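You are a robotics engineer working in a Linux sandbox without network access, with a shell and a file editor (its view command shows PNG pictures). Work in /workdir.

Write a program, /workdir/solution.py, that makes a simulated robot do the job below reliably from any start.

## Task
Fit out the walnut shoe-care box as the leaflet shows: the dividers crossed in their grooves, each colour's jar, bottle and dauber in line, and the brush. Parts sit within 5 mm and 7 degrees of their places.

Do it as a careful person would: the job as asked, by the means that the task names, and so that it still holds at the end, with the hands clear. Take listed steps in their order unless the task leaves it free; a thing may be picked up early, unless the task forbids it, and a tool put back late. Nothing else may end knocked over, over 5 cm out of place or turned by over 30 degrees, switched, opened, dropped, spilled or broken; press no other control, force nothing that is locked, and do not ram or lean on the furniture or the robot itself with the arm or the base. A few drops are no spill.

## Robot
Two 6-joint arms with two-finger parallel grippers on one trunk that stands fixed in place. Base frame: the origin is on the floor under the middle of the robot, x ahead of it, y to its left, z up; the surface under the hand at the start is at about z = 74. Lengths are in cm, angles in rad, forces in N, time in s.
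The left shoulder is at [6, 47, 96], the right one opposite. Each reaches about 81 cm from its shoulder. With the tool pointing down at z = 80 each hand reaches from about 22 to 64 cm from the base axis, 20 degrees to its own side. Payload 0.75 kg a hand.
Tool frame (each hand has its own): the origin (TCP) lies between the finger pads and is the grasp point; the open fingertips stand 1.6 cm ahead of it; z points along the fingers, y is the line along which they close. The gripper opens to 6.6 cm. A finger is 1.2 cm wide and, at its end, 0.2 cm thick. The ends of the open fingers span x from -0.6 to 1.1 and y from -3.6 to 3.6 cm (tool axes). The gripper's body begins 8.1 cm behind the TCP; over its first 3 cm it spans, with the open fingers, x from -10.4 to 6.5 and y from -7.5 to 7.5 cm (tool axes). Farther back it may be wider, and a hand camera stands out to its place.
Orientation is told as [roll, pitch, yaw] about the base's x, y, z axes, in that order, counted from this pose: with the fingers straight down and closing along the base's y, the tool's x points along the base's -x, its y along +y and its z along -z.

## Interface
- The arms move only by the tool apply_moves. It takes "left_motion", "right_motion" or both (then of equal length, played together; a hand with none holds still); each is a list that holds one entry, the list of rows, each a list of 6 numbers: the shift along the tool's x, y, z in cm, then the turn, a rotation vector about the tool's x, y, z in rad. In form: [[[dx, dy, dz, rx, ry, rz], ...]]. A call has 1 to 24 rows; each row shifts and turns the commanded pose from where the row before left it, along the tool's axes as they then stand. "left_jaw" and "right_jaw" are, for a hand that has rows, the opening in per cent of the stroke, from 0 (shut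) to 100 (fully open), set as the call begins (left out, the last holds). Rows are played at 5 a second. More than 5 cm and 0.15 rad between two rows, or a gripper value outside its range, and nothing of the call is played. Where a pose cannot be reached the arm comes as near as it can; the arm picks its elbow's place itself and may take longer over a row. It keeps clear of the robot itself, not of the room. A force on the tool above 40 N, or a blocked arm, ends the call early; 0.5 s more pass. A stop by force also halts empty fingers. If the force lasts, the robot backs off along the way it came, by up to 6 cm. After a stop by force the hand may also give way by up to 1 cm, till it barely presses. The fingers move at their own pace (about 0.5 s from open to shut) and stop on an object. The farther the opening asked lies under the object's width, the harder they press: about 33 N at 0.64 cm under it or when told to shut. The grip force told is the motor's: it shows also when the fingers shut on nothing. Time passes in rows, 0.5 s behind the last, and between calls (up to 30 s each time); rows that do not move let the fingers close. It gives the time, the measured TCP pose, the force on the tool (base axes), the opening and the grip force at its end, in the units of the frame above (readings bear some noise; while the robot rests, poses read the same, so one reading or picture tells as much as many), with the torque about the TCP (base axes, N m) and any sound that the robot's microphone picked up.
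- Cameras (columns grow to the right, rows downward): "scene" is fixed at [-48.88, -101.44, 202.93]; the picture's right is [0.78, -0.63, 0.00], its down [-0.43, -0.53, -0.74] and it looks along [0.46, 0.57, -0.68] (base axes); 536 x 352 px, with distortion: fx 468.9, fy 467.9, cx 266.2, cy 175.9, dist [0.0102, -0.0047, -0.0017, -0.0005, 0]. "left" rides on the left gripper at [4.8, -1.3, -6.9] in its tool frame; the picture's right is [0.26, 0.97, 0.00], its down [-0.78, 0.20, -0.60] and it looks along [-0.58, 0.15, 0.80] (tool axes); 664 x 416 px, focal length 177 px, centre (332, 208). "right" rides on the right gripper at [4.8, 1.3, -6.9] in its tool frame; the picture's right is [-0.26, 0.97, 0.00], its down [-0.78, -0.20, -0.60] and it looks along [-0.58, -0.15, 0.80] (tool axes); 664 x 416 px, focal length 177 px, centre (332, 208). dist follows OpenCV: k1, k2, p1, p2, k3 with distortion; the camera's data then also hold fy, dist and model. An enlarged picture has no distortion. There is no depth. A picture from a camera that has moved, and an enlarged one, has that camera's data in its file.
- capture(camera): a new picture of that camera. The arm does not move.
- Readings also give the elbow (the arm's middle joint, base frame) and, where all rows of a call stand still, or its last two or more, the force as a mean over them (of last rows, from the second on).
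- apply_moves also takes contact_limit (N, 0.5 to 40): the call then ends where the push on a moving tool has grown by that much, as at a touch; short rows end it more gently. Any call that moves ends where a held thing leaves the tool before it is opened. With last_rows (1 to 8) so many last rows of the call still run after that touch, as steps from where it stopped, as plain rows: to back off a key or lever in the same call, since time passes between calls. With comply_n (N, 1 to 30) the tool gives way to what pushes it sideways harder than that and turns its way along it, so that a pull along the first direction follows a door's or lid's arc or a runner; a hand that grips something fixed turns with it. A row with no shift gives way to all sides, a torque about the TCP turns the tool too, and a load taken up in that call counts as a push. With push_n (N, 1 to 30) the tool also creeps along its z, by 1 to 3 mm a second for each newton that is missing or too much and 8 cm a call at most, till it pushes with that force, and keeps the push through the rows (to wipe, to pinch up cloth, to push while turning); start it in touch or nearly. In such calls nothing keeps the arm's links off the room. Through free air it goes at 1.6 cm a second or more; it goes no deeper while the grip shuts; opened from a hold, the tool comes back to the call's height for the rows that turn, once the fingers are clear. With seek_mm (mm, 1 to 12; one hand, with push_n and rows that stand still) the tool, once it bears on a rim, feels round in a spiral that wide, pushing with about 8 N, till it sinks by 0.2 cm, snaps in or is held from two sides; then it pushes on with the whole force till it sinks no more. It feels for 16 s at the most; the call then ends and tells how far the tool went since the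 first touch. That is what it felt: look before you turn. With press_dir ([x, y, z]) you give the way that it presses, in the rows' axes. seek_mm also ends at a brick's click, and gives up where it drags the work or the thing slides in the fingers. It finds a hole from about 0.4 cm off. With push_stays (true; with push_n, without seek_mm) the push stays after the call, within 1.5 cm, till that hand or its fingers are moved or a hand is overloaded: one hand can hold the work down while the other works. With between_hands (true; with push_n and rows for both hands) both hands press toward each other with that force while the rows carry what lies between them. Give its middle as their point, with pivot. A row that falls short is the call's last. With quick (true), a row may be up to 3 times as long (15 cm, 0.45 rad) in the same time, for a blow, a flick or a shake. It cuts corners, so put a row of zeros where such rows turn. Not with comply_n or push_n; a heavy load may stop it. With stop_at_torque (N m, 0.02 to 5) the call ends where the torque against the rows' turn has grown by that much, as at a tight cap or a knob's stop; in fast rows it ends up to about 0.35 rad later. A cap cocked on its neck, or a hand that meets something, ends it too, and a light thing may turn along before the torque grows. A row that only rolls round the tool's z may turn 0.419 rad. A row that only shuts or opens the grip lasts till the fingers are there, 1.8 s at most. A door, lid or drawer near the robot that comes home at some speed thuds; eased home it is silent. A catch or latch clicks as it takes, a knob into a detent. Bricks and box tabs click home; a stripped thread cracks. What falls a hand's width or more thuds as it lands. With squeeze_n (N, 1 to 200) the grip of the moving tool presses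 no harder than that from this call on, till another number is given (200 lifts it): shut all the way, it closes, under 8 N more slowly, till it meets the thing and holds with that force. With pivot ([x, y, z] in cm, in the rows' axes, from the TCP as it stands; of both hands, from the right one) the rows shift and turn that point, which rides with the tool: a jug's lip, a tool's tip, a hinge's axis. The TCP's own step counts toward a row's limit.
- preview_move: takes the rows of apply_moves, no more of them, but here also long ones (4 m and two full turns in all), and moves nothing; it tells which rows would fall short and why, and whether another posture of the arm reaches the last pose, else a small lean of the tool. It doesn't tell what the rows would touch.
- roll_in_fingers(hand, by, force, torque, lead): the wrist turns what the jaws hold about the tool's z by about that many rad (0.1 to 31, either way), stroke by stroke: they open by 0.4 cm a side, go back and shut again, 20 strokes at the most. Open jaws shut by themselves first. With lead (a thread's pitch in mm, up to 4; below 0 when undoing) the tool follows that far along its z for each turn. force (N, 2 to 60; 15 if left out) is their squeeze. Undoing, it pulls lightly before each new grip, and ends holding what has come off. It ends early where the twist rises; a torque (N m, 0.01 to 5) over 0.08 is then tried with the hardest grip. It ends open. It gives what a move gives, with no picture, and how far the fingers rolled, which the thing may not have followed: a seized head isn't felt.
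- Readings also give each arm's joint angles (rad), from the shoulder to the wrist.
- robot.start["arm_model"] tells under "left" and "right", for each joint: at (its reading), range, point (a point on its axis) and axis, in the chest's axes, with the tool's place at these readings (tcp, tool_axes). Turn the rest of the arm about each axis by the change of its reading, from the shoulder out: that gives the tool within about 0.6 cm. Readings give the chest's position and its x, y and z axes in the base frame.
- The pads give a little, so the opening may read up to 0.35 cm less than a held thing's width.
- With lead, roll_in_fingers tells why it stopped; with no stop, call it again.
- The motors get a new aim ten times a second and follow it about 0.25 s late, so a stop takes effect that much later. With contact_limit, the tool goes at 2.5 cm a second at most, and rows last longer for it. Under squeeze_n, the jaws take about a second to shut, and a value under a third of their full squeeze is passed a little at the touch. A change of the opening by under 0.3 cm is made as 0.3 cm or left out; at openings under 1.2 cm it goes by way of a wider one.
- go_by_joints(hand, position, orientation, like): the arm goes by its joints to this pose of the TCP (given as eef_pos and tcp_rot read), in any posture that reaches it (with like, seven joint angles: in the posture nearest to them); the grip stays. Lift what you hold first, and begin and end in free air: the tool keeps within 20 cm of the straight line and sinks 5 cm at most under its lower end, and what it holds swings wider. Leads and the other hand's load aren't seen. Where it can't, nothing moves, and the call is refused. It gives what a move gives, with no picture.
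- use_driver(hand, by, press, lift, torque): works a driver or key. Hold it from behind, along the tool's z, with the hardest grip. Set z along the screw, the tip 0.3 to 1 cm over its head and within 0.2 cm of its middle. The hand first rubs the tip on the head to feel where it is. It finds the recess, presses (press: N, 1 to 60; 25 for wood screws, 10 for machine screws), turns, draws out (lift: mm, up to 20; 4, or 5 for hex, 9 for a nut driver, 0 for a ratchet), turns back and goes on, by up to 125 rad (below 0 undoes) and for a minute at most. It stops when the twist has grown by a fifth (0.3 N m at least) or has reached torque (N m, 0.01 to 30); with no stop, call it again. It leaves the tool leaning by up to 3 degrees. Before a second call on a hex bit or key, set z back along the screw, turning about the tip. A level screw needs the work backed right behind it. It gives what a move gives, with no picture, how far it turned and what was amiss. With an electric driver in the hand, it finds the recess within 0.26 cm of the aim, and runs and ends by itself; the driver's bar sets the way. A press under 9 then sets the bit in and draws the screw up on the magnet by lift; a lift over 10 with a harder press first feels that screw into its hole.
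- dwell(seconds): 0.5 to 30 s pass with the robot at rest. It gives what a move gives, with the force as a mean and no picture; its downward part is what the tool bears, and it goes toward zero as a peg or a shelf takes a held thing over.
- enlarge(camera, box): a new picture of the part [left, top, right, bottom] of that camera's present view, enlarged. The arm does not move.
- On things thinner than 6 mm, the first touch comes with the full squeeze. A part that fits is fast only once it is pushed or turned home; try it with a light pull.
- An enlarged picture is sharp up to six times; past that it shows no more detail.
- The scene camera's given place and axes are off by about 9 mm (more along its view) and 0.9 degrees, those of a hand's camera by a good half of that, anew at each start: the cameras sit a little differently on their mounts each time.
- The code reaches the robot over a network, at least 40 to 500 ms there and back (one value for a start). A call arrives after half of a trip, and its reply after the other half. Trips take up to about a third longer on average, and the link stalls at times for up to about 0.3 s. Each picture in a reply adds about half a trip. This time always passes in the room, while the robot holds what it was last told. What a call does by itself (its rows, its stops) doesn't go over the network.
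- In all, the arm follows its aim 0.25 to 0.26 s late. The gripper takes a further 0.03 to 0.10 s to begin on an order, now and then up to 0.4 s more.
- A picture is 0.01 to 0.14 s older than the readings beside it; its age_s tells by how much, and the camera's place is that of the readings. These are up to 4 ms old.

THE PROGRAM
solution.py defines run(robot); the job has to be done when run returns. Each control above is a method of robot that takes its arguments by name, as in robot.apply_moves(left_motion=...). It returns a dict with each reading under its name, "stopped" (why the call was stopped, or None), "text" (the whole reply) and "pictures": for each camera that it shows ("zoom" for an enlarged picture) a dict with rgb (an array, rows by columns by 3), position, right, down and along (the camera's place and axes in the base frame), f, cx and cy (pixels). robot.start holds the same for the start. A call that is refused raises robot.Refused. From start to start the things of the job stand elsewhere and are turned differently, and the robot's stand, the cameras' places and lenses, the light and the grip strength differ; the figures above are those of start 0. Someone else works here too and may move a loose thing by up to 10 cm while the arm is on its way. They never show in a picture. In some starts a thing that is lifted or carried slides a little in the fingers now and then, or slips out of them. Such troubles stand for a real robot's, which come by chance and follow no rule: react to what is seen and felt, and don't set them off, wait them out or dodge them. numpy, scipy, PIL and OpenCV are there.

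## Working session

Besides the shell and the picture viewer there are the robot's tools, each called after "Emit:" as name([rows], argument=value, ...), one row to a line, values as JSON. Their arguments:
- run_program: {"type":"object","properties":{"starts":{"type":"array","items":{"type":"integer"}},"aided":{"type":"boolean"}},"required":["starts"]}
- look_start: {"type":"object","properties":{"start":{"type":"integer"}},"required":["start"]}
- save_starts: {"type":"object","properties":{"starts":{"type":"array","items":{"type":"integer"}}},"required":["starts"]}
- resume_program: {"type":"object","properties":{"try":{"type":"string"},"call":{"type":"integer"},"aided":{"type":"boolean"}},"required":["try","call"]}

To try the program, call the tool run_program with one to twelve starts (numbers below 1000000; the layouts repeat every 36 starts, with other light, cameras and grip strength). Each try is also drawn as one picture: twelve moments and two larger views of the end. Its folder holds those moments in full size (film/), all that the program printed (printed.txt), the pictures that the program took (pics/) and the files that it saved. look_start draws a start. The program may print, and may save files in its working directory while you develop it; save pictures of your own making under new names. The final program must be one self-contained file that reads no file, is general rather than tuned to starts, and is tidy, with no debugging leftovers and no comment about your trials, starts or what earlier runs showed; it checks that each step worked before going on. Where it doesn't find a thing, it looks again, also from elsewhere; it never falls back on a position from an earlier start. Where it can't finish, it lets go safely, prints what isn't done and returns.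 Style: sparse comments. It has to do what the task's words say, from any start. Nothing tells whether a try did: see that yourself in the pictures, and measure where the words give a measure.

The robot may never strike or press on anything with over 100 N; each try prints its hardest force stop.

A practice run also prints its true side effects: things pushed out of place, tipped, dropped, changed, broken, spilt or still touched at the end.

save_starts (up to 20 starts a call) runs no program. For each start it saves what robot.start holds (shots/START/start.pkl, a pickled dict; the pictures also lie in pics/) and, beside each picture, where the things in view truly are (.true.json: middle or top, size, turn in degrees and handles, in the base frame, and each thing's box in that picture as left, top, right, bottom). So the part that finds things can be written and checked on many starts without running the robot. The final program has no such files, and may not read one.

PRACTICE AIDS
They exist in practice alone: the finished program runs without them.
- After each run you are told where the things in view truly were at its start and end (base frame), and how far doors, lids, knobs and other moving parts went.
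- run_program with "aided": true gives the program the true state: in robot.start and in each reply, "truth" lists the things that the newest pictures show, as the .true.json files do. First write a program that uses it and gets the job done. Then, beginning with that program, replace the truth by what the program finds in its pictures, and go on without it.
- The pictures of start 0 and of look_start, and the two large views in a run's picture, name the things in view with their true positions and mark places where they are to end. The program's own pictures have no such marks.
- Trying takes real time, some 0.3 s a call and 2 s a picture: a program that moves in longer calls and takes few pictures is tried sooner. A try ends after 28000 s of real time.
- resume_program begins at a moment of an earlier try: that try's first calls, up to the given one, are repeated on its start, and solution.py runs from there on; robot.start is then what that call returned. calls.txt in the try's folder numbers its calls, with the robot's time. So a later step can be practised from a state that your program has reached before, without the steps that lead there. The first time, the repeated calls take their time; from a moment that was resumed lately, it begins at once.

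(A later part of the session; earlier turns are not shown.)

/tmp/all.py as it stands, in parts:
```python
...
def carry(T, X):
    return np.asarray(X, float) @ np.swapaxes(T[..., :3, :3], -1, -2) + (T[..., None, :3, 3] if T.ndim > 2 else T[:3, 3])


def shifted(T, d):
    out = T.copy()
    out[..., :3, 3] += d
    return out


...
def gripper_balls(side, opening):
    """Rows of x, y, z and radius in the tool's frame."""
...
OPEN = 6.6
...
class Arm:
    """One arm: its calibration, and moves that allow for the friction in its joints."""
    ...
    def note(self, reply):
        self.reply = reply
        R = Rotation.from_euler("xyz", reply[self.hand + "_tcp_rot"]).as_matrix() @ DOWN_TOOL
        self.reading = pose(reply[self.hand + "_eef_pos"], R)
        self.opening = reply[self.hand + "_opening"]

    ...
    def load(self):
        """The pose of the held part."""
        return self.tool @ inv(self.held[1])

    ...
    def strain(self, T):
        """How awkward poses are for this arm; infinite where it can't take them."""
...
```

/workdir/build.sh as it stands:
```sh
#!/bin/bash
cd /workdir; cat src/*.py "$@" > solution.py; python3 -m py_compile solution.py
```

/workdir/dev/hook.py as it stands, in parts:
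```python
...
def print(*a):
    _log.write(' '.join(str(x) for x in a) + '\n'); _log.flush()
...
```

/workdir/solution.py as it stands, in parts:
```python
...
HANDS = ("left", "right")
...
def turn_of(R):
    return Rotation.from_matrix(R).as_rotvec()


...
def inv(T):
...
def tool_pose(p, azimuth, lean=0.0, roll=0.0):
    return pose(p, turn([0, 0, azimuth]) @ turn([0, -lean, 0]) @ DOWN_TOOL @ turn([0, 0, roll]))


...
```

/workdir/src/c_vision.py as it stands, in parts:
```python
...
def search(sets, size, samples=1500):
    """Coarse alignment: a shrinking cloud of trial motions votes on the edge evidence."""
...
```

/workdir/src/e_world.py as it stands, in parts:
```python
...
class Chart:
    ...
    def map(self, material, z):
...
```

```bash
cd /workdir && cat dev/state.py | head -60; cat > t45.py <<'EOF'
import pickle,sys
import numpy as np
np.set_printoptions(suppress=True,linewidth=200,precision=2)
exec(''.join(open(f).read() for f in sorted(__import__('glob').glob('src/*.py'))))
R=pickle.load(open('runs/027_start33/rec.pkl','rb'))
class Rb: start=R['start']
a=Arm(Rb,'right')
print(a.links.upper,a.links.fore,a.links.hand,a.links.shoulder,a.links.low,a.links.high)
for i in range(126,136):
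    name,k,r=R['calls'][i]
    if 'right_eef_pos' in r:
        a.note(r); T=a.reading
        print(i+1,name,T[:3,3],'z',T[:3,2],'x',T[:3,0],'wrist',T[:3,3]-a.links.hand*T[:3,2],'elbow',r['right_elbow'],a.now)
print(R['calls'][130][2]['text'])
print(R['start']['arm_model']['right'])
EOF
python3 t45.py; grep -n "" runs/027_start33/log.txt | sed -n 70,125p | cut -c1-200
```

```text
from lib import *
import io,contextlib
class Fake:
    def __init__(self,start): self.start=start
class Replay:
    """Gives the recorded replies in order."""
    def __init__(self,R): self.start,self.calls,self.i=R['start'],R['calls'],0
    def __getattr__(self,name):
        def call(**k):
            n,_,r=self.calls[self.i]; self.i+=1; assert n==name,(n,name,self.i)
            r=dict(r); r['pictures']={c:dict(p,rgb=cv2.imdecode(p['rgb'],1)) for c,p in r['pictures'].items()}
            return r
        return call
def surveyed(run):
    """The bench after the survey of a recorded run, from its pictures."""
    R=pickle.load(open(glob.glob(f'/workdir/runs/{run}')[0]+'/rec.pkl','rb'))
    b=Bench(Fake(R['start'])); takes={h:[] for h in HANDS}; order=[]
    for n,k,r in R['calls']:
        if n=='apply_moves': b.arms['right_motion' in k].note(r)
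        if n=='capture' and len(order)<20:
            h=k['camera']; a=b.arms[HANDS.index(h)]; p=r['pictures'][h]
            takes[h].append((dict(p,rgb=cv2.imdecode(p['rgb'],1)),a.now,a.opening)); order.append(h)
    with contextlib.redirect_stdout(io.StringIO()):
        shots=[]
        for a in b.arms:
            learn_camera(a,takes[a.hand][:6]); shots+=[Shot(a,*k) for k in takes[a.hand]]
        b.find_box(shots)
        for v in shots: v.refresh()
        chart=Chart(shots); b.ground=Ground(chart,b.box)
        for p in b.parts: b.find(p,chart,p.kind.rests[:1])
    b.racks=[(p.kind.rack,shifted(p.T,(0,0,TABLE-p.T[2,3]))) for p in b.parts if p.T is not None and p.kind.rack]
    b.ground.explain(b.things())
    return b
def cached(run):
    f=f'/workdir/dev/cache/{run}.pkl'
    if not glob.glob(f):
        b=surveyed(run)
        pickle.dump(dict(start=b.arms[0].robot.start,place=b.calibration.place,parts=[p.T for p in b.parts],ground=b.ground.__dict__,errors=[a.error for a in b.arms]),open(f,'wb'))
    S=pickle.load(open(f,'rb')); b=Bench(Fake(S['start'])); b.calibration.place=S['place']
    for a,e in zip(b.arms,S['errors']): a.error=e
    for p,T in zip(b.parts,S['parts']):
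        if T is not None: b.put(p,T)
    b.racks=[(p.kind.rack,shifted(p.T,(0,0,TABLE-p.T[2,3]))) for p in b.parts if p.T is not None and p.kind.rack]
    b.ground=Ground.__new__(Ground); b.ground.__dict__.update(S['ground'])
    return b
def pictures(run):
    R=pickle.load(open(glob.glob(f'/workdir/runs/{run}')[0]+'/rec.pkl','rb')); out=[]; op={h:6.6 for h in HANDS}
    for n,k,r in R['calls']:
        for h in HANDS: op[h]=r.get(h+'_opening',op[h])
        if n=='capture': out.append((k['camera'],r['pictures'][k['camera']],op[k['camera']],r.get('truth',[])))
    return out
def shots_of(b,P,numbers):
    """Shots from recorded pictures; the cameras are learnt from the survey's."""
    def take(k):
        hand,p,opening,_=P[k-1]; arm=b.arms[HANDS.index(hand)]
        return arm,(dict(p,rgb=cv2.imdecode(p['rgb'],1)),arm.links.solve(picture_pose(p)@inv(arm.given_mount))[0],opening)
    if not getattr(b,'learnt',0):
        b.learnt=1; b.calibration.covariance*=0.02
        for arm,first in zip(b.arms,(1,7)): learn_camera(arm,[take(k)[1] for k in range(first,first+6)])
    return [Shot(a,*t) for a,t in map(take,numbers)]
30.581151057473292 30.003474798762895 19.97149218260869 [  5.98 -47.    96.  ] [-3.05 -3.19 -0.16 -3.06 -1.83 -3.05] [ 3.05 -0.15  2.91  3.05  2.2   3.06]
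127 apply_moves [ 26.62 -24.18  82.75] z [ 0.52  0.02 -0.85] x [-0.85 -0.03 -0.52] wrist [ 16.25 -24.48  99.82] elbow [9.71, -38.89, 125.31] [ 1.14 -1.28  2.29 -1.06  0.56  2.04]
129 apply_moves [ 26.9  -24.18  80.44] z [ 0.53  0.03 -0.85] x [-0.85 -0.02 -0.53] wrist [ 16.35 -24.68  97.39] elbow [10.81, -36.6, 124.4] [ 1.14 -1.19  2.3  -1.26  0.51  2.25]
130 apply_moves [ 26.83 -24.31  80.47] z [ 0.53  0.02 -0.85] x [-0.85 -0.02 -0.53] wrist [ 16.24 -24.63  97.4 ] elbow [10.81, -36.6, 124.4] [ 1.14 -1.19  2.3  -1.25  0.53  2.25]
131 apply_moves [ 26.91 -24.28  80.27] z [ 0.53  0.02 -0.85] x [-0.85 -0.02 -0.53] wrist [ 16.27 -24.6   97.17] elbow [10.91, -36.41, 124.28] [ 1.14 -1.18  2.3  -1.27  0.52  2.27]
132 apply_moves [ 26.99 -24.17  80.31] z [ 0.53  0.02 -0.85] x [-0.85 -0.02 -0.53] wrist [ 16.35 -24.56  97.21] elbow [10.91, -36.41, 124.28] [ 1.14 -1.18  2.3  -1.27  0.52  2.27]
133 apply_moves [ 26.93 -24.18  80.32] z [ 0.53  0.02 -0.85] x [-0.85 -0.03 -0.53] wrist [ 16.33 -24.64  97.24] elbow [10.91, -36.41, 124.28] [ 1.14 -1.18  2.3  -1.27  0.52  2.26]
134 apply_moves [ 26.43 -24.69  81.01] z [ 0.52 -0.01 -0.86] x [-0.85 -0.05 -0.52] wrist [ 16.09 -24.4   98.09] elbow [10.41, -37.21, 124.6] [ 1.15 -1.21  2.3  -1.13  0.56  2.12]
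135 apply_moves [ 26.43 -24.4   81.77] z [ 0.51 -0.   -0.86] x [-0.86 -0.04 -0.51] wrist [ 16.29 -24.33  98.97] elbow [10.09, -38.02, 124.9] [ 1.14 -1.24  2.29 -1.07  0.56  2.04]
136 apply_moves [ 26.46 -24.35  82.53] z [ 0.49  0.   -0.87] x [-0.87 -0.05 -0.49] wrist [ 16.58 -24.36  99.89] elbow [9.8, -38.91, 125.2] [ 1.13 -1.27  2.28 -1.    0.56  1.95]
time: 257.2
left_eef_pos: [28.95, 42.33, 105.81]
left_tcp_rot: [-0.007, -0.07, -0.157]
left_ft_force: [0.5, -0.6, 0.4]
left_torque: [0.01, 0.01, 0.02]
left_opening: 6.6
left_grasp_force: 0.1
left_joint angles: [0.197, -0.459, 0.0, 2.023, 0.003, 1.51, 0.04]
left_elbow: [-1.82, 48.59, 125.5]
right_eef_pos: [26.91, -24.28, 80.27]
right_tcp_rot: [0.005, -0.562, 0.021]
right_ft_force: [-0.7, -1.0, 1.3]
right_torque: [-0.06, -0.07, -0.06]
right_opening: 2.3
right_grasp_force: 0.0
right_joint angles: [1.14, 0.195, 0.0, 2.499, -1.262, 0.522, 2.265]
right_elbow: [10.91, -36.41, 124.28]
right hand out of reach, approached as far as the arm can: row 4 (row 4: the arm would meet the robot's body; short by 0.5 cm and 0.0 rad)
right joints allow a turn about the tool's z of: [0.698, 0.0]
chest position: [-0.02, 0.0, 96.0]
chest axes: [[1.0, 0.0, 0.0], [0.0, 1.0, 0.0], [0.0, 0.0, 1.0]]
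{'at': [1.04266, 0.16773, 0.0, 1.33186, 0.00122, 1.65422, 1.04179], 'range': [[-3.05433, 3.05433], [-1.81514, 1.22173], [0.0, 0.0], [0.03491, 3.10669], [-3.05433, 3.05433], [-1.8326, 2.19911], [-3.05433, 3.05433]], 'point': [[6.0, -47.0, -4.81], [6.0, -47.0, 0.0], [6.0, -47.0, 0.0], [11.48, -37.6, 28.58], [21.54, -20.37, 30.01], [26.56, -11.75, 30.72], [26.49, -11.86, 20.25]], 'axis': [[0.0, 0.0, 1.0], [-0.8638, 0.5039, 0.0], [0.0, 0.0, 0.0], [-0.8638, 0.5039, 0.0], [0.5026, 0.8616, 0.0712], [-0.8638, 0.5038, 0.0012], [-0.0072, -0.01, -0.9999]], 'slides': [False, False, False, False, False, False, False], 'tcp': [26.42, -11.95, 10.75], 'tool_axes': [[-1.0, -0.0002, 0.0064], [-0.0002, 1.0, -0.01], [-0.0064, -0.01, -0.9999]]}
70:  placed long divider 0.73 [ 0.082  0.079 -0.013  0.006 -0.    -0.001]
71:   [call 77 picture 25]
72:   box fit 0.72 0.7 682 [-0.005 -0.024 -0.005  0.001  0.003 -0.   ]
73:   [call 79 picture 26]
74:   box fit 0.78 0.74 529 [-0.018 -0.021  0.009  0.001  0.001  0.001]
75:  inspect long divider 0.64 [0.09  0.001]
76:   [call 81 picture 27]
77:   box fit 0.65 0.63 289 [ 0.083  0.023  0.005  0.001  0.003 -0.003]
78:  pick short divider right score 0.57 off [ 0.1   0.06 -0.14  0.    0.   -0.  ] lean 0 cost 0.4  
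79:   down [-0.043 -0.077 -0.052 -0.004  0.001 -0.001]
80:   opening 0.49 [-0.062 -0.117 -0.021 -0.004  0.001 -0.001]
81:   [call 88 picture 28]
82:   lifted [0.45, 0.46] 53 [-0.005 -0.016  0.027  0.001 -0.003  0.001]
83:   [call 92 picture 29]
84:   held [0.74, 0.74] 53 [ 0.02   0.006  0.023 -0.003 -0.    -0.001]
85:   box fit 0.68 0.63 357 [0.008 0.014 0.026 0.    0.002 0.   ]
86:   hover [ 0.052 -0.018 -0.053 -0.001 -0.002 -0.001]
87:   work 3.7 2.8 left 2.59 [-0.033  0.008 -2.592  0.    -0.002  0.002]
88:   work 2.8 2.3 left 2.25 [-0.013 -0.015 -2.254  0.004  0.001 -0.001]
89:   work 2.3 -0.3 left 0.0 [-0.022 -0.053 -0.001  0.004  0.002 -0.   ]
90:   [call 103 picture 30]
91:   box fit 0.68 0.63 436 [-0.005 -0.009  0.005  0.001  0.002 -0.   ]
92:  placed short divider 0.79 [ 0.028  0.018  0.009  0.     0.008 -0.002]
93:   [call 105 picture 31]
94:   box fit 0.64 0.58 353 [ 0.015  0.046  0.013 -0.     0.001  0.001]
95:  pick short divider right score 0.6 off [ 0.07  0.09 -0.14  0.    0.   -0.01] lean 16 cost 0.7  
96:   down [ 0.015  0.052 -0.081  0.003  0.002  0.   ]
97:   opening 0.49 [ 0.014  0.042 -0.041  0.005  0.002  0.001]
98:   [call 111 picture 32]
99:   lifted [0.49, 0.49] 52 [-0.045 -0.019 -0.011  0.004 -0.013  0.002]
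100:   [call 115 picture 33]
101:   held [0.7, 0.7] 52 [ 0.003 -0.017 -0.013  0.004  0.007  0.   ]
102:   box fit 0.65 0.63 424 [-0.045 -0.005  0.028  0.     0.002  0.   ]
103:   hover [-0.087  0.055 -0.119  0.001 -0.007  0.003]
104:   work 3.7 2.8 left 2.78 [-0.075 -0.033 -2.779 -0.003  0.    -0.002]
105:   work 2.8 2.3 left 2.28 [ 0.025  0.025 -2.277  0.003 -0.002  0.   ]
106:   work 2.3 -0.3 left 0.01 [-0.02  -0.074 -0.012  0.003  0.     0.   ]
107:   [call 126 picture 34]
108:   box fit 0.69 0.68 494 [-0.029 -0.028 -0.013  0.001  0.003 -0.   ]
109:  placed short divider 0.76 [-0.032  0.032  0.015  0.     0.004 -0.003]
110:   [call 128 picture 35]
111:   box fit 0.58 0.55 189 [-0.026  0.055 -0.025  0.     0.002  0.001]
112:  pick short divider right score 0.61 off [ 0.03 -0.15 -0.11  0.    0.   -0.01] lean 32 cost 2.2  
113:   down [ 0.19   0.011 -4.071  0.029 -0.025 -0.016]
114:   opening 0.0 [ 0.18  -0.008 -4.102  0.027 -0.025 -0.015]
115:MISHAP the fingers missed the short divider opening 0.0 [ 26.5 -23.5  82.6]
116:   [call 143 picture 36]
117:   box fit 0.72 0.72 232 [-0.032  0.025 -0.033  0.001  0.002 -0.   ]
118:  pick short divider right score 0.77 off [-0.05 -0.01 -0.06  0.    0.    0.  ] lean -32 cost 2.6  
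119:   down [ 0.907  0.461 -5.887 -0.009 -0.289 -0.056]
120:   opening 0.0 [ 0.736  0.304 -5.951 -0.017 -0.281 -0.056]
121:MISHAP the fingers missed the short divider opening 0.0 [ 25.5 -23.8  84.1]
122:   [call 160 picture 37]
123:   box fit 0.71 0.7 807 [0.001 0.05  0.004 0.001 0.001 0.   ]
124:   [call 162 picture 38]
125:   box fit 0.76 0.72 480 [-0.004 -0.025 -0.056 -0.     0.002 -0.001]
```

View /workdir/start0/pics/000_scene.png

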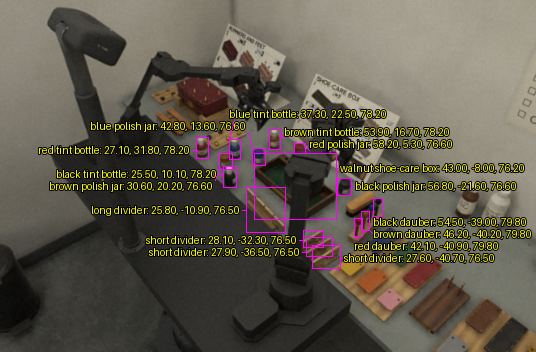

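```bash
cd /workdir && cp solution.py dev/last_dev_solution.py && cat > dev/main_map.py <<'EOF'

def run(robot):
    import pickle
    out=[]
    for hand in HANDS:
        arm=Arm(robot,hand)
        s=arm.side
        for y in ((-3,10,25,40) if hand=='right' else (25,)):
            for z in (77,82,90):
                for az,lean,roll in ((0,0,0),(0,0,np.pi*0.98),(0,0.5,0),(0,0.9,0),(0,1.3,0),(0,0.5,np.pi*0.98),(0,0.5,np.pi/2),(0,0.5,-np.pi/2),(0,0,np.pi/2),(-s*0.8,0.6,0),(-s*1.5,0.6,0)):
                    poses=[tool_pose((42-k*1.0,y*s,z),az,lean,roll) for k in range(24)]
                    rows,before=[],arm.reading
                    for T in poses:
                        st=inv(before)@T; rows.append(np.r_[st[:3,3],turn_of(st[:3,:3])].tolist()); before=T
                    try: t=robot.preview_move(**{hand+'_motion':[rows]})['text']
                    except robot.Refused as e: t='REFUSED '+str(e)
                    out.append((hand,poses,t))
    pickle.dump(out,open('map.pkl','wb'))
    print(out[0][2]); print(out[14][2])
EOF
./build.sh dev/main_map.py
```

```text
(no output)
```

Emit:
run_program(starts=[0])

```text
start 0: the program ran to its end; ended at 13 s after 165 calls; force stops 0; side effects: none; picture: runs/028_start0/film.png
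truly, at the start (base frame, cm): walnut shoe-care box middle [43.0, -8.0, 76.2], turned -90.0 degrees; long divider middle [25.8, -10.9, 76.5], turned -94.0 degrees; short divider middle [28.1, -32.3, 76.5], turned -3.0 degrees; short divider middle [27.9, -36.5, 76.5], turned -3.0 degrees; short divider middle [27.6, -40.7, 76.5], turned -3.0 degrees; black polish jar middle [56.8, -21.6, 76.6], turned 23.0 degrees; black tint bottle middle [25.5, 10.1, 78.2], turned 83.0 degrees; black dauber middle [54.5, -39.0, 79.8], turned -81.0 degrees; brown polish jar middle [30.6, 20.2, 76.6], turned 4.0 degrees; brown tint bottle middle [53.9, 16.7, 78.2], turned 4.0 degrees; brown dauber middle [46.2, -40.2, 79.8], turned -81.0 degrees; red polish jar middle [58.2, 5.3, 76.6], turned 99.0 degrees; red tint bottle middle [27.1, 31.8, 78.2], turned -30.0 degrees; red dauber middle [42.1, -40.9, 79.8], turned -81.0 degrees; blue polish jar middle [42.8, 13.6, 76.6], turned 11.0 degrees; blue tint bottle middle [37.3, 22.5, 78.2], turned -10.0 degrees
truly, at the end (base frame, cm): walnut shoe-care box middle [43.0, -8.0, 76.2], turned -90.0 degrees; long divider middle [25.8, -10.9, 76.5], turned -94.0 degrees; short divider middle [28.1, -32.3, 76.5], turned -3.0 degrees; short divider middle [27.9, -36.5, 76.5], turned -3.0 degrees; short divider middle [27.6, -40.7, 76.5], turned -3.0 degrees; black polish jar middle [56.8, -21.6, 76.6], turned 23.0 degrees; black tint bottle middle [25.5, 10.1, 78.2], turned 83.0 degrees; black dauber middle [54.5, -39.0, 79.8], turned -81.0 degrees; brown polish jar middle [30.6, 20.2, 76.6], turned 4.0 degrees; brown tint bottle middle [53.9, 16.7, 78.2], turned 4.0 degrees; brown dauber middle [46.2, -40.2, 79.8], turned -81.0 degrees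; red polish jar middle [58.2, 5.3, 76.6], turned 99.0 degrees; red tint bottle middle [27.1, 31.8, 78.2], turned -30.0 degrees; red dauber middle [42.1, -40.9, 79.8], turned -81.0 degrees; blue polish jar middle [42.8, 13.6, 76.6], turned 11.0 degrees; blue tint bottle middle [37.3, 22.5, 78.2], turned -10.0 degrees
left hand would fall short: row 24 (row 24: the arm would meet the robot's body; short by 1.3 cm and 0.0 rad; no clear posture reaches the last pose from here; it does with the tool turned by [0.0, 0.262, 0.0] rad about the base axes)
left hand would fall short: row 16, 17, 18, 19, 20, 21, 22, 23, 24 (row 16: the arm would meet the robot's body; short by 1.1 cm and 0.0 rad; no clear posture reaches the last pose from here)
```

```bash
cd /workdir && cat > t46.py <<'EOF'
import pickle,sys,re
import numpy as np
np.set_printoptions(suppress=True,linewidth=200,precision=2)
exec(''.join(open(f).read() for f in sorted(__import__('glob').glob('src/*.py'))))
out=pickle.load(open('runs/028_start0/map.pkl','rb'))
R=pickle.load(open('runs/027_start0/rec.pkl','rb'))
class Rb: start=R['start']
arms={h:Arm(Rb,h) for h in HANDS}
for n,(hand,poses,t) in enumerate(out):
    m=re.search(r'\(row (\d+): ([^;]*);( short by [\d.]+)?',t)
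    T=poses[0]
    if not m: print(n,hand,T[1:3,3],n%11,'free',t[:60]); continue
    k=int(m.group(1))-1; T=poses[k]; a=arms[hand]
    B=gripper_balls(a.side,OPEN); X=carry(T,B[:,:3]); i=(X[:,0]-B[:,3]).argmin()
    print(n,hand,T[1:3,3],n%11,'x',T[0,3],m.group(2)[-22:],m.group(3),'wrist',T[:3,3]-20*T[:3,2],'ball',i,X[i],(X[:,0]-B[:,3]).min().round(1),'strain',a.strain(poses[max(k-1,0)]).round(1))
EOF
python3 t46.py | cut -c1-170
```

```text
0 left [25. 77.] 0 x 19.0  meet the robot's body  short by 1.3 wrist [19. 25. 97.] ball 0 [14.1 23.7 84.9] 12.2 strain 0.4
1 left [25. 77.] 1 x 20.0  meet the robot's body  short by 0.6 wrist [20. 25. 97.] ball 3 [12.02 24.5  87.8 ] 9.2 strain 0.5
2 left [25. 77.] 2 x 26.0  meet the robot's body  short by 1.1 wrist [16.41 25.   94.55] ball 6 [16.89 25.   93.67] 12.9 strain 1.3
3 left [25. 77.] 3 x 30.0  meet the robot's body  short by 0.6 wrist [14.33 25.   89.43] ball 6 [15.12 25.   88.81] 11.1 strain 1.5
4 left [25. 77.] 4 x 42.0 (1 is at the shoulder)  short by 0.5 wrist [22.73 25.   82.35] ball 6 [23.69 25.   82.08] 19.7 strain inf
5 left [25. 77.] 5 x 32.0  meet the robot's body  short by 1.1 wrist [22.41 25.   94.55] ball 3 [19.82 24.5  82.65] 17.0 strain 1.2
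6 left [25. 77.] 6 x 28.0  meet the robot's body  short by 0.9 wrist [18.41 25.   94.55] ball 6 [18.89 25.   93.67] 14.9 strain 1.1
7 left [25. 77.] 7 x 42.0 (1 is at the shoulder)  short by 1.4 wrist [32.41 25.   94.55] ball 6 [32.89 25.   93.67] 28.9 strain 1.5
8 left [25. 77.] 8 x 23.0  meet the robot's body  short by 0.5 wrist [23. 25. 97.] ball 26 [17.1 25.  83. ] 14.8 strain 0.3
9 left [25. 77.] 9 x 28.0 (1 is at the shoulder)  short by 1.2 wrist [20.13 33.1  93.51] ball 6 [20.53 32.7  92.68] 16.5 strain inf
10 left [25. 77.] 10 x 25.0  meet the robot's body  short by 0.4 wrist [24.2  36.26 93.51] ball 26 [18.88 27.96 81.95] 16.6 strain 1.6
11 left [25. 82.] 0 free every row is in reach
12 left [25. 82.] 1 free every row is in reach
13 left [25. 82.] 2 x 19.0  meet the robot's body  short by 1.0 wrist [ 9.41 25.   99.55] ball 6 [ 9.89 25.   98.67] 5.9 strain 0.6
14 left [25. 82.] 3 x 27.0  meet the robot's body  short by 1.1 wrist [11.33 25.   94.43] ball 6 [12.12 25.   93.81] 8.1 strain 1.2
15 left [25. 82.] 4 x 33.0 (1 is at the shoulder)  short by 1.1 wrist [13.73 25.   87.35] ball 6 [14.69 25.   87.08] 10.7 strain inf
16 left [25. 82.] 5 x 20.0  meet the robot's body  short by 0.5 wrist [10.41 25.   99.55] ball 3 [ 7.82 24.5  87.65] 5.0 strain 0.5
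17 left [25. 82.] 6 x 24.0  meet the robot's body  short by 0.7 wrist [14.41 25.   99.55] ball 6 [14.89 25.   98.67] 10.9 strain 0.5
18 left [25. 82.] 7 x 38.0 (1 is at the shoulder)  short by 1.1 wrist [28.41 25.   99.55] ball 6 [28.89 25.   98.67] 24.9 strain inf
19 left [25. 82.] 8 x 21.0  meet the robot's body  short by 1.0 wrist [ 21.  25. 102.] ball 26 [15.1 25.  88. ] 12.8 strain 0.1
20 left [25. 82.] 9 x 26.0 (1 is at the shoulder)  short by 1.0 wrist [18.13 33.1  98.51] ball 6 [18.53 32.7  97.68] 14.5 strain inf
21 left [25. 82.] 10 x 22.0  meet the robot's body  short by 0.8 wrist [21.2  36.26 98.51] ball 26 [15.88 27.96 86.95] 13.6 strain 1.5
22 left [25. 90.] 0 free every row is in reach
23 left [25. 90.] 1 free every row is in reach
24 left [25. 90.] 2 free every row is in reach
25 left [25. 90.] 3 free every row is in reach
26 left [25. 90.] 4 free every row is in reach
27 left [25. 90.] 5 free every row is in reach
28 left [25. 90.] 6 free every row is in reach
29 left [25. 90.] 7 x 27.0 (1 is at the shoulder)  short by 1.2 wrist [ 17.41  25.   107.55] ball 6 [ 17.89  25.   106.67] 13.9 strain inf
30 left [25. 90.] 8 free every row is in reach
31 left [25. 90.] 9 free every row is in reach
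32 left [25. 90.] 10 free every row is in reach
33 right [ 3. 77.] 0 x 42.0 (1 is at the shoulder)  short by 2.1 wrist [42.  3. 97.] ball 0 [37.1  4.3 84.9] 35.2 strain inf
34 right [ 3. 77.] 1 x 42.0 (1 is at the shoulder)  short by 11.5 wrist [42.  3. 97.] ball 3 [34.02  2.5  87.8 ] 31.2 strain inf
35 right [ 3. 77.] 2 x 26.0  meet the robot's body  short by 1.2 wrist [16.41  3.   94.55] ball 6 [16.89  3.   93.67] 12.9 strain 0.2
36 right [ 3. 77.] 3 x 30.0  meet the robot's body  short by 1.1 wrist [14.33  3.   89.43] ball 6 [15.12  3.   88.81] 11.1 strain 0.5
37 right [ 3. 77.] 4 x 40.0  meet the robot's body  short by 0.7 wrist [20.73  3.   82.35] ball 6 [21.69  3.   82.08] 17.7 strain 1.6
38 right [ 3. 77.] 5 x 42.0 (1 is at the shoulder)  short by 13.6 wrist [32.41  3.   94.55] ball 3 [29.82  2.5  82.65] 27.0 strain 0.6
39 right [ 3. 77.] 6 x 34.0 (1 is at the shoulder)  short by 1.2 wrist [24.41  3.   94.55] ball 6 [24.89  3.   93.67] 20.9 strain inf
40 right [ 3. 77.] 7 x 28.0  meet the robot's body  short by 0.8 wrist [18.41  3.   94.55] ball 6 [18.89  3.   93.67] 14.9 strain 0.1
41 right [ 3. 77.] 8 x 42.0 (1 is at the shoulder)  short by 2.3 wrist [42.  3. 97.] ball 26 [36.1  3.  83. ] 33.8 strain inf
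42 right [ 3. 77.] 9 x 26.0  meet the robot's body  short by 0.9 wrist [18.13 -5.1  93.51] ball 6 [18.53 -4.7  92.68] 14.5 strain 1.2
43 right [ 3. 77.] 10 x 25.0  meet the robot's body  short by 0.4 wrist [24.2  -8.26 93.51] ball 8 [18.88  0.04 81.95] 16.6 strain 3.9
44 right [ 3. 82.] 0 x 42.0 (1 is at the shoulder)  short by 2.0 wrist [ 42.   3. 102.] ball 0 [37.1  4.3 89.9] 35.2 strain inf
45 right [ 3. 82.] 1 x 42.0 (1 is at the shoulder)  short by 10.6 wrist [ 42.   3. 102.] ball 3 [34.02  2.5  92.8 ] 31.2 strain inf
46 right [ 3. 82.] 2 x 42.0 uld meet the other arm  short by 4.2 wrist [32.41  3.   99.55] ball 6 [32.89  3.   98.67] 28.9 strain 0.6
47 right [ 3. 82.] 3 x 27.0  meet the robot's body  short by 0.9 wrist [11.33  3.   94.43] ball 6 [12.12  3.   93.81] 8.1 strain 0.5
48 right [ 3. 82.] 4 x 34.0  meet the robot's body  short by 0.5 wrist [14.73  3.   87.35] ball 6 [15.69  3.   87.08] 11.7 strain 0.9
49 right [ 3. 82.] 5 x 42.0 (1 is at the shoulder)  short by 12.4 wrist [32.41  3.   99.55] ball 3 [29.82  2.5  87.65] 27.0 strain 0.6
50 right [ 3. 82.] 6 x 42.0 uld meet the other arm  short by 2.9 wrist [32.41  3.   99.55] ball 6 [32.89  3.   98.67] 28.9 strain 0.8
51 right [ 3. 82.] 7 x 42.0 uld meet the other arm  short by 6.1 wrist [32.41  3.   99.55] ball 6 [32.89  3.   98.67] 28.9 strain 0.5
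52 right [ 3. 82.] 8 x 42.0 (1 is at the shoulder)  short by 2.1 wrist [ 42.   3. 102.] ball 26 [36.1  3.  88. ] 33.8 strain inf
53 right [ 3. 82.] 9 x 22.0  meet the robot's body  short by 1.1 wrist [14.13 -5.1  98.51] ball 6 [14.53 -4.7  97.68] 10.5 strain 0.7
54 right [ 3. 82.] 10 x 22.0  meet the robot's body  short by 0.7 wrist [21.2  -8.26 98.51] ball 8 [15.88  0.04 86.95] 13.6 strain 2.1
55 right [ 3. 90.] 0 x 42.0 the arm is stretched  short by 4.1 wrist [ 42.   3. 110.] ball 0 [37.1  4.3 97.9] 35.2 strain inf
56 right [ 3. 90.] 1 x 42.0 (1 is at the shoulder)  short by 9.6 wrist [ 42.   3. 110.] ball 3 [ 34.02   2.5  100.8 ] 31.2 strain inf
57 right [ 3. 90.] 2 x 42.0 uld meet the other arm  short by 8.5 wrist [ 32.41   3.   107.55] ball 6 [ 32.89   3.   106.67] 28.9 strain 1.0
58 right [ 3. 90.] 3 x 42.0 uld meet the other arm  short by 6.4 wrist [ 26.33   3.   102.43] ball 6 [ 27.12   3.   101.81] 23.1 strain 0.4
59 right [ 3. 90.] 4 free every row is in reach
60 right [ 3. 90.] 5 x 42.0 (1 is at the shoulder)  short by 10.8 wrist [ 32.41   3.   107.55] ball 3 [29.82  2.5  95.65] 27.0 strain 1.1
61 right [ 3. 90.] 6 x 42.0 uld meet the other arm  short by 5.9 wrist [ 32.41   3.   107.55] ball 6 [ 32.89   3.   106.67] 28.9 strain 1.3
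62 right [ 3. 90.] 7 x 42.0 uld meet the other arm  short by 10.0 wrist [ 32.41   3.   107.55] ball 6 [ 32.89   3.   106.67] 28.9 strain 1.0
63 right [ 3. 90.] 8 x 42.0 the arm is stretched  short by 4.0 wrist [ 42.   3. 110.] ball 26 [36.1  3.  96. ] 33.8 strain inf
64 right [ 3. 90.] 9 free every row is in reach
65 right [ 3. 90.] 10 free every row is in reach
66 right [-10.  77.] 0 x 19.0  meet the robot's body  short by 1.2 wrist [ 19. -10.  97.] ball 0 [14.1 -8.7 84.9] 12.2 strain 0.1
67 right [-10.  77.] 1 x 42.0 (1 is at the shoulder)  short by 7.6 wrist [ 42. -10.  97.] ball 3 [ 34.02 -10.5   87.8 ] 31.2 strain 0.2
68 right [-10.  77.] 2 x 26.0  meet the robot's body  short by 1.0 wrist [ 16.41 -10.    94.55] ball 6 [ 16.89 -10.    93.67] 12.9 strain 0.4
69 right [-10.  77.] 3 x 31.0  meet the robot's body  short by 0.4 wrist [ 15.33 -10.    89.43] ball 6 [ 16.12 -10.    88.81] 12.1 strain 0.8
70 right [-10.  77.] 4 x 38.0  meet the robot's body  short by 1.0 wrist [ 18.73 -10.    82.35] ball 6 [ 19.69 -10.    82.08] 15.7 strain 1.3
71 right [-10.  77.] 5 x 42.0 (1 is at the shoulder)  short by 9.7 wrist [ 32.41 -10.    94.55] ball 3 [ 29.82 -10.5   82.65] 27.0 strain 0.3
72 right [-10.  77.] 6 x 41.0 (1 is at the shoulder)  short by 1.0 wrist [ 31.41 -10.    94.55] ball 6 [ 31.89 -10.    93.67] 27.9 strain inf
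73 right [-10.  77.] 7 x 28.0  meet the robot's body  short by 0.8 wrist [ 18.41 -10.    94.55] ball 6 [ 18.89 -10.    93.67] 14.9 strain 0.2
74 right [-10.  77.] 8 x 23.0  meet the robot's body  short by 0.4 wrist [ 23. -10.  97.] ball 26 [ 17.1 -10.   83. ] 14.8 strain 0.3
75 right [-10.  77.] 9 x 26.0  meet the robot's body  short by 0.9 wrist [ 18.13 -18.1   93.51] ball 6 [ 18.53 -17.7   92.68] 14.5 strain 7.8
76 right [-10.  77.] 10 x 25.0  meet the robot's body  short by 0.4 wrist [ 24.2  -21.26  93.51] ball 8 [ 18.88 -12.96  81.95] 16.6 strain 2.3
77 right [-10.  82.] 0 free every row is in reach
78 right [-10.  82.] 1 x 42.0 (1 is at the shoulder)  short by 6.7 wrist [ 42. -10. 102.] ball 3 [ 34.02 -10.5   92.8 ] 31.2 strain 0.2
79 right [-10.  82.] 2 x 19.0  meet the robot's body  short by 0.9 wrist [  9.41 -10.    99.55] ball 6 [  9.89 -10.    98.67] 5.9 strain 0.3
80 right [-10.  82.] 3 x 27.0  meet the robot's body  short by 1.0 wrist [ 11.33 -10.    94.43] ball 6 [ 12.12 -10.    93.81] 8.1 strain 0.7
81 right [-10.  82.] 4 x 33.0  meet the robot's body  short by 1.3 wrist [ 13.73 -10.    87.35] ball 6 [ 14.69 -10.    87.08] 10.7 strain 1.1
82 right [-10.  82.] 5 x 42.0 (1 is at the shoulder)  short by 8.4 wrist [ 32.41 -10.    99.55] ball 3 [ 29.82 -10.5   87.65] 27.0 strain 0.3
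83 right [-10.  82.] 6 x 37.0 (1 is at the shoulder)  short by 1.0 wrist [ 27.41 -10.    99.55] ball 6 [ 27.89 -10.    98.67] 23.9 strain inf
84 right [-10.  82.] 7 x 24.0  meet the robot's body  short by 0.6 wrist [ 14.41 -10.    99.55] ball 6 [ 14.89 -10.    98.67] 10.9 strain 0.2
85 right [-10.  82.] 8 x 21.0  meet the robot's body  short by 0.9 wrist [ 21. -10. 102.] ball 26 [ 15.1 -10.   88. ] 12.8 strain 0.3
86 right [-10.  82.] 9 x 22.0  meet the robot's body  short by 1.0 wrist [ 14.13 -18.1   98.51] ball 6 [ 14.53 -17.7   97.68] 10.5 strain 5.0
87 right [-10.  82.] 10 x 22.0  meet the robot's body  short by 0.8 wrist [ 21.2  -21.26  98.51] ball 8 [ 15.88 -12.96  86.95] 13.6 strain 4.1
88 right [-10.  90.] 0 free every row is in reach
89 right [-10.  90.] 1 x 42.0 (1 is at the shoulder)  short by 5.5 wrist [ 42. -10. 110.] ball 3 [ 34.02 -10.5  100.8 ] 31.2 strain 0.2
90 right [-10.  90.] 2 free every row is in reach
91 right [-10.  90.] 3 free every row is in reach
92 right [-10.  90.] 4 free every row is in reach
93 right [-10.  90.] 5 x 42.0 (1 is at the shoulder)  short by 6.5 wrist [ 32.41 -10.   107.55] ball 3 [ 29.82 -10.5   95.65] 27.0 strain 0.2
94 right [-10.  90.] 6 x 31.0 (1 is at the shoulder)  short by 0.7 wrist [ 21.41 -10.   107.55] ball 6 [ 21.89 -10.   106.67] 17.9 strain inf
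95 right [-10.  90.] 7 free every row is in reach
96 right [-10.  90.] 8 free every row is in reach
97 right [-10.  90.] 9 free every row is in reach
98 right [-10.  90.] 10 free every row is in reach
99 right [-25.  77.] 0 x 19.0  meet the robot's body  short by 1.1 wrist [ 19. -25.  97.] ball 0 [ 14.1 -23.7  84.9] 12.2 strain 0.4
100 right [-25.  77.] 1 x 42.0 (1 is at the shoulder)  short by 4.6 wrist [ 42. -25.  97.] ball 3 [ 34.02 -25.5   87.8 ] 31.2 strain 0.3
101 right [-25.  77.] 2 x 26.0  meet the robot's body  short by 1.1 wrist [ 16.41 -25.    94.55] ball 6 [ 16.89 -25.    93.67] 12.9 strain 1.3
102 right [-25.  77.] 3 x 30.0  meet the robot's body  short by 0.8 wrist [ 14.33 -25.    89.43] ball 6 [ 15.12 -25.    88.81] 11.1 strain 1.5
103 right [-25.  77.] 4 x 42.0 (1 is at the shoulder)  short by 0.6 wrist [ 22.73 -25.    82.35] ball 6 [ 23.69 -25.    82.08] 19.7 strain inf
104 right [-25.  77.] 5 x 42.0 (1 is at the shoulder)  short by 6.4 wrist [ 32.41 -25.    94.55] ball 3 [ 29.82 -25.5   82.65] 27.0 strain 1.2
105 right [-25.  77.] 6 x 42.0 (1 is at the shoulder)  short by 1.2 wrist [ 32.41 -25.    94.55] ball 6 [ 32.89 -25.    93.67] 28.9 strain 1.5
106 right [-25.  77.] 7 x 28.0  meet the robot's body  short by 0.8 wrist [ 18.41 -25.    94.55] ball 6 [ 18.89 -25.    93.67] 14.9 strain 1.1
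107 right [-25.  77.] 8 x 23.0  meet the robot's body  short by 0.4 wrist [ 23. -25.  97.] ball 26 [ 17.1 -25.   83. ] 14.8 strain 0.5
108 right [-25.  77.] 9 x 29.0 (1 is at the shoulder)  short by 1.0 wrist [ 21.13 -33.1   93.51] ball 6 [ 21.53 -32.7   92.68] 17.5 strain inf
109 right [-25.  77.] 10 x 25.0  meet the robot's body  short by 0.4 wrist [ 24.2  -36.26  93.51] ball 8 [ 18.88 -27.96  81.95] 16.6 strain 1.6
110 right [-25.  82.] 0 free every row is in reach
111 right [-25.  82.] 1 x 42.0 (1 is at the shoulder)  short by 3.7 wrist [ 42. -25. 102.] ball 3 [ 34.02 -25.5   92.8 ] 31.2 strain 0.3
112 right [-25.  82.] 2 x 19.0  meet the robot's body  short by 0.9 wrist [  9.41 -25.    99.55] ball 6 [  9.89 -25.    98.67] 5.9 strain 0.6
113 right [-25.  82.] 3 x 27.0  meet the robot's body  short by 1.0 wrist [ 11.33 -25.    94.43] ball 6 [ 12.12 -25.    93.81] 8.1 strain 1.2
114 right [-25.  82.] 4 x 33.0 (1 is at the shoulder)  short by 1.1 wrist [ 13.73 -25.    87.35] ball 6 [ 14.69 -25.    87.08] 10.7 strain inf
115 right [-25.  82.] 5 x 42.0 (1 is at the shoulder)  short by 5.1 wrist [ 32.41 -25.    99.55] ball 3 [ 29.82 -25.5   87.65] 27.0 strain 0.8
116 right [-25.  82.] 6 x 38.0 (1 is at the shoulder)  short by 1.1 wrist [ 28.41 -25.    99.55] ball 6 [ 28.89 -25.    98.67] 24.9 strain inf
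117 right [-25.  82.] 7 x 24.0  meet the robot's body  short by 0.7 wrist [ 14.41 -25.    99.55] ball 6 [ 14.89 -25.    98.67] 10.9 strain 0.5
118 right [-25.  82.] 8 x 21.0  meet the robot's body  short by 1.0 wrist [ 21. -25. 102.] ball 26 [ 15.1 -25.   88. ] 12.8 strain 0.3
119 right [-25.  82.] 9 x 28.0 (1 is at the shoulder)  short by 0.4 wrist [ 20.13 -33.1   98.51] ball 6 [ 20.53 -32.7   97.68] 16.5 strain inf
120 right [-25.  82.] 10 x 22.0  meet the robot's body  short by 0.8 wrist [ 21.2  -36.26  98.51] ball 8 [ 15.88 -27.96  86.95] 13.6 strain 1.5
121 right [-25.  90.] 0 free every row is in reach
122 right [-25.  90.] 1 x 42.0 (1 is at the shoulder)  short by 2.4 wrist [ 42. -25. 110.] ball 3 [ 34.02 -25.5  100.8 ] 31.2 strain 0.3
123 right [-25.  90.] 2 free every row is in reach
124 right [-25.  90.] 3 free every row is in reach
125 right [-25.  90.] 4 free every row is in reach
126 right [-25.  90.] 5 x 42.0 (1 is at the shoulder)  short by 3.0 wrist [ 32.41 -25.   107.55] ball 3 [ 29.82 -25.5   95.65] 27.0 strain 0.3
127 right [-25.  90.] 6 x 27.0 (1 is at the shoulder)  short by 1.2 wrist [ 17.41 -25.   107.55] ball 6 [ 17.89 -25.   106.67] 13.9 strain inf
128 right [-25.  90.] 7 free every row is in reach
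129 right [-25.  90.] 8 free every row is in reach
130 right [-25.  90.] 9 free every row is in reach
131 right [-25.  90.] 10 free every row is in reach
132 right [-40.  77.] 0 x 19.0  meet the robot's body  short by 1.2 wrist [ 19. -40.  97.] ball 0 [ 14.1 -38.7  84.9] 12.2 strain 3.1
133 right [-40.  77.] 1 x 42.0 (1 is at the shoulder)  short by 1.8 wrist [ 42. -40.  97.] ball 3 [ 34.02 -40.5   87.8 ] 31.2 strain 2.4
134 right [-40.  77.] 2 x 26.0  meet the robot's body  short by 1.1 wrist [ 16.41 -40.    94.55] ball 6 [ 16.89 -40.    93.67] 12.9 strain inf
135 right [-40.  77.] 3 x 42.0 (1 is at the shoulder)  short by 1.1 wrist [ 26.33 -40.    89.43] ball 6 [ 27.12 -40.    88.81] 23.1 strain inf
136 right [-40.  77.] 4 x 42.0 (1 is at the shoulder)  short by 5.4 wrist [ 22.73 -40.    82.35] ball 6 [ 23.69 -40.    82.08] 19.7 strain inf
137 right [-40.  77.] 5 x 42.0 (1 is at the shoulder)  short by 3.1 wrist [ 32.41 -40.    94.55] ball 3 [ 29.82 -40.5   82.65] 27.0 strain inf
138 right [-40.  77.] 6 x 42.0 (1 is at the shoulder)  short by 1.8 wrist [ 32.41 -40.    94.55] ball 6 [ 32.89 -40.    93.67] 28.9 strain inf
139 right [-40.  77.] 7 x 28.0  meet the robot's body  short by 0.8 wrist [ 18.41 -40.    94.55] ball 6 [ 18.89 -40.    93.67] 14.9 strain inf
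140 right [-40.  77.] 8 x 23.0  meet the robot's body  short by 0.7 wrist [ 23. -40.  97.] ball 26 [ 17.1 -40.   83. ] 14.8 strain 1.1
141 right [-40.  77.] 9 x 27.0 (1 is at the shoulder)  short by 1.1 wrist [ 19.13 -48.1   93.51] ball 6 [ 19.53 -47.7   92.68] 15.5 strain inf
142 right [-40.  77.] 10 x 24.0  meet the robot's body  short by 1.2 wrist [ 23.2  -51.26  93.51] ball 8 [ 17.88 -42.96  81.95] 15.6 strain 1.1
143 right [-40.  82.] 0 free every row is in reach
144 right [-40.  82.] 1 x 42.0 (1 is at the shoulder)  short by 1.5 wrist [ 42. -40. 102.] ball 3 [ 34.02 -40.5   92.8 ] 31.2 strain 2.4
145 right [-40.  82.] 2 x 23.0  meet the robot's body  short by 0.5 wrist [ 13.41 -40.    99.55] ball 6 [ 13.89 -40.    98.67] 9.9 strain 2.4
146 right [-40.  82.] 3 x 32.0 (1 is at the shoulder)  short by 1.0 wrist [ 16.33 -40.    94.43] ball 6 [ 17.12 -40.    93.81] 13.1 strain inf
147 right [-40.  82.] 4 x 42.0 (1 is at the shoulder)  short by 2.9 wrist [ 22.73 -40.    87.35] ball 6 [ 23.69 -40.    87.08] 19.7 strain inf
148 right [-40.  82.] 5 x 42.0 (1 is at the shoulder)  short by 2.3 wrist [ 32.41 -40.    99.55] ball 3 [ 29.82 -40.5   87.65] 27.0 strain inf
149 right [-40.  82.] 6 x 35.0 (1 is at the shoulder)  short by 1.1 wrist [ 25.41 -40.    99.55] ball 6 [ 25.89 -40.    98.67] 21.9 strain inf
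150 right [-40.  82.] 7 x 26.0  meet the robot's body  short by 1.0 wrist [ 16.41 -40.    99.55] ball 6 [ 16.89 -40.    98.67] 12.9 strain 5.7
151 right [-40.  82.] 8 x 21.0  meet the robot's body  short by 1.1 wrist [ 21. -40. 102.] ball 26 [ 15.1 -40.   88. ] 12.8 strain 0.5
152 right [-40.  82.] 9 x 24.0  meet the robot's body  short by 1.2 wrist [ 16.13 -48.1   98.51] ball 6 [ 16.53 -47.7   97.68] 12.5 strain 2.0
153 right [-40.  82.] 10 x 23.0  meet the robot's body  short by 1.2 wrist [ 22.2  -51.26  98.51] ball 8 [ 16.88 -42.96  86.95] 14.6 strain 0.8
154 right [-40.  90.] 0 free every row is in reach
155 right [-40.  90.] 1 x 42.0 (1 is at the shoulder)  short by 1.2 wrist [ 42. -40. 110.] ball 3 [ 34.02 -40.5  100.8 ] 31.2 strain 2.4
156 right [-40.  90.] 2 free every row is in reach
157 right [-40.  90.] 3 x 22.0  meet the robot's body  short by 1.0 wrist [  6.33 -40.   102.43] ball 6 [  7.12 -40.   101.81] 3.1 strain 1.2
158 right [-40.  90.] 4 x 33.0 (1 is at the shoulder)  short by 1.1 wrist [ 13.73 -40.    95.35] ball 6 [ 14.69 -40.    95.08] 10.7 strain inf
159 right [-40.  90.] 5 x 42.0 (1 is at the shoulder)  short by 1.7 wrist [ 32.41 -40.   107.55] ball 3 [ 29.82 -40.5   95.65] 27.0 strain 0.8
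160 right [-40.  90.] 6 x 20.0  meet the robot's body  short by 0.8 wrist [ 10.41 -40.   107.55] ball 6 [ 10.89 -40.   106.67] 6.9 strain 0.8
161 right [-40.  90.] 7 x 20.0  meet the robot's body  short by 0.8 wrist [ 10.41 -40.   107.55] ball 6 [ 10.89 -40.   106.67] 6.9 strain 0.5
162 right [-40.  90.] 8 free every row is in reach
163 right [-40.  90.] 9 x 20.0  meet the robot's body  short by 0.7 wrist [ 12.13 -48.1  106.51] ball 6 [ 12.53 -47.7  105.68] 8.5 strain 0.7
164 right [-40.  90.] 10 free every row is in reach
```

```bash
cd /workdir && cat > t47.py <<'EOF'
import pickle,sys,re
import numpy as np
np.set_printoptions(suppress=True,linewidth=200,precision=2)
exec(''.join(open(f).read() for f in sorted(__import__('glob').glob('src/*.py'))))
out=pickle.load(open('runs/028_start0/map.pkl','rb'))
hit,free=[],[]
for n,(hand,poses,t) in enumerate(out):
    m=re.search(r'\(row (\d+): ([^;]*);( short by ([\d.]+))?',t)
    if not m: free.append((n,poses[-1])); continue
    if 'body' in m.group(2) and abs(poses[0][1,3])<30:
        hit.append((n,shifted(poses[int(m.group(1))-1],(float(m.group(4)),0,0))))
free=[f for f in free if abs(f[1][1,3])<30]
H=np.array([h[1] for h in hit]); F=np.array([f[1] for f in free])
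B=np.array([(5.0,0,-8,2.0),(-8,0,-10.8,2.8),(0,5.9,-6,2.3),(0,-5.9,-6,2.3),(0,5.2,-9.6,2.6),(0,-5.2,-9.6,2.6),(0,0,-14,4),(0,0,-20,4)])
def dist(T,X0,Z0,B=B):
    X=carry(T,B[:,:3]); a,b=X[...,0]-X0,X[...,2]-Z0
    return (np.hypot(np.maximum(a,0),np.maximum(b,0))+np.minimum(np.maximum(a,b),0)-B[:,3])
best=[]
for X0 in np.arange(8,20,.5):
    for Z0 in np.arange(78,93,.5):
        d=dist(H,X0,Z0).min(1); f=dist(F,X0,Z0).min(1)
        m=np.median(d); best.append((np.abs(d-m).mean()+np.maximum(m-f,0).mean(),X0,Z0,m))
best.sort(); print(best[:5]); _,X0,Z0,m=best[0]
seen=set()
for (n,T),d in zip(hit,dist(H,X0,Z0)):
    if (n%33) not in seen: seen.add(n%33); print(n%11,T[:3,3],d.argmin(),d.min().round(2))
print(np.sort(dist(F,X0,Z0).min(1))[:10])
EOF
python3 t47.py
```

```text
[(np.float64(0.6152488055894628), np.float64(14.0), np.float64(82.0), np.float64(2.8766828817145154)), (np.float64(0.6201811548172582), np.float64(14.5), np.float64(82.0), np.float64(2.484654845633647)), (np.float64(0.6205920450022239), np.float64(13.5), np.float64(81.5), np.float64(3.4854352198380707)), (np.float64(0.6227658607668771), np.float64(15.0), np.float64(82.5), np.float64(1.9751322079719076)), (np.float64(0.6247123894161741), np.float64(14.5), np.float64(82.5), np.float64(2.363369267792811))]
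0 [20.3 25.  77. ] 0 1.27
1 [20.6 25.  77. ] 1 3.0
2 [27.1 25.  77. ] 0 2.88
3 [30.6 25.  77. ] 6 2.74
5 [33.1 25.  77. ] 1 4.15
6 [28.9 25.  77. ] 5 3.21
8 [23.5 25.  77. ] 3 1.44
10 [25.4 25.  77. ] 3 2.98
2 [20. 25. 82.] 0 2.62
3 [28.1 25.  82. ] 0 2.84
5 [20.5 25.  82. ] 1 2.85
6 [24.7 25.  82. ] 3 1.3
8 [22. 25. 82.] 3 4.06
10 [22.8 25.  82. ] 3 3.33
4 [40.7  3.  77. ] 7 3.44
7 [28.8  3.  77. ] 4 3.11
9 [26.9  3.  77. ] 4 3.53
4 [34.5  3.  82. ] 7 1.49
9 [23.1  3.  82. ] 0 2.87
7 [ 24.6 -10.   82. ] 2 1.22
[3.32 3.32 3.32 3.32 5.28 5.51 5.51 5.51 7.06 7.06]
```

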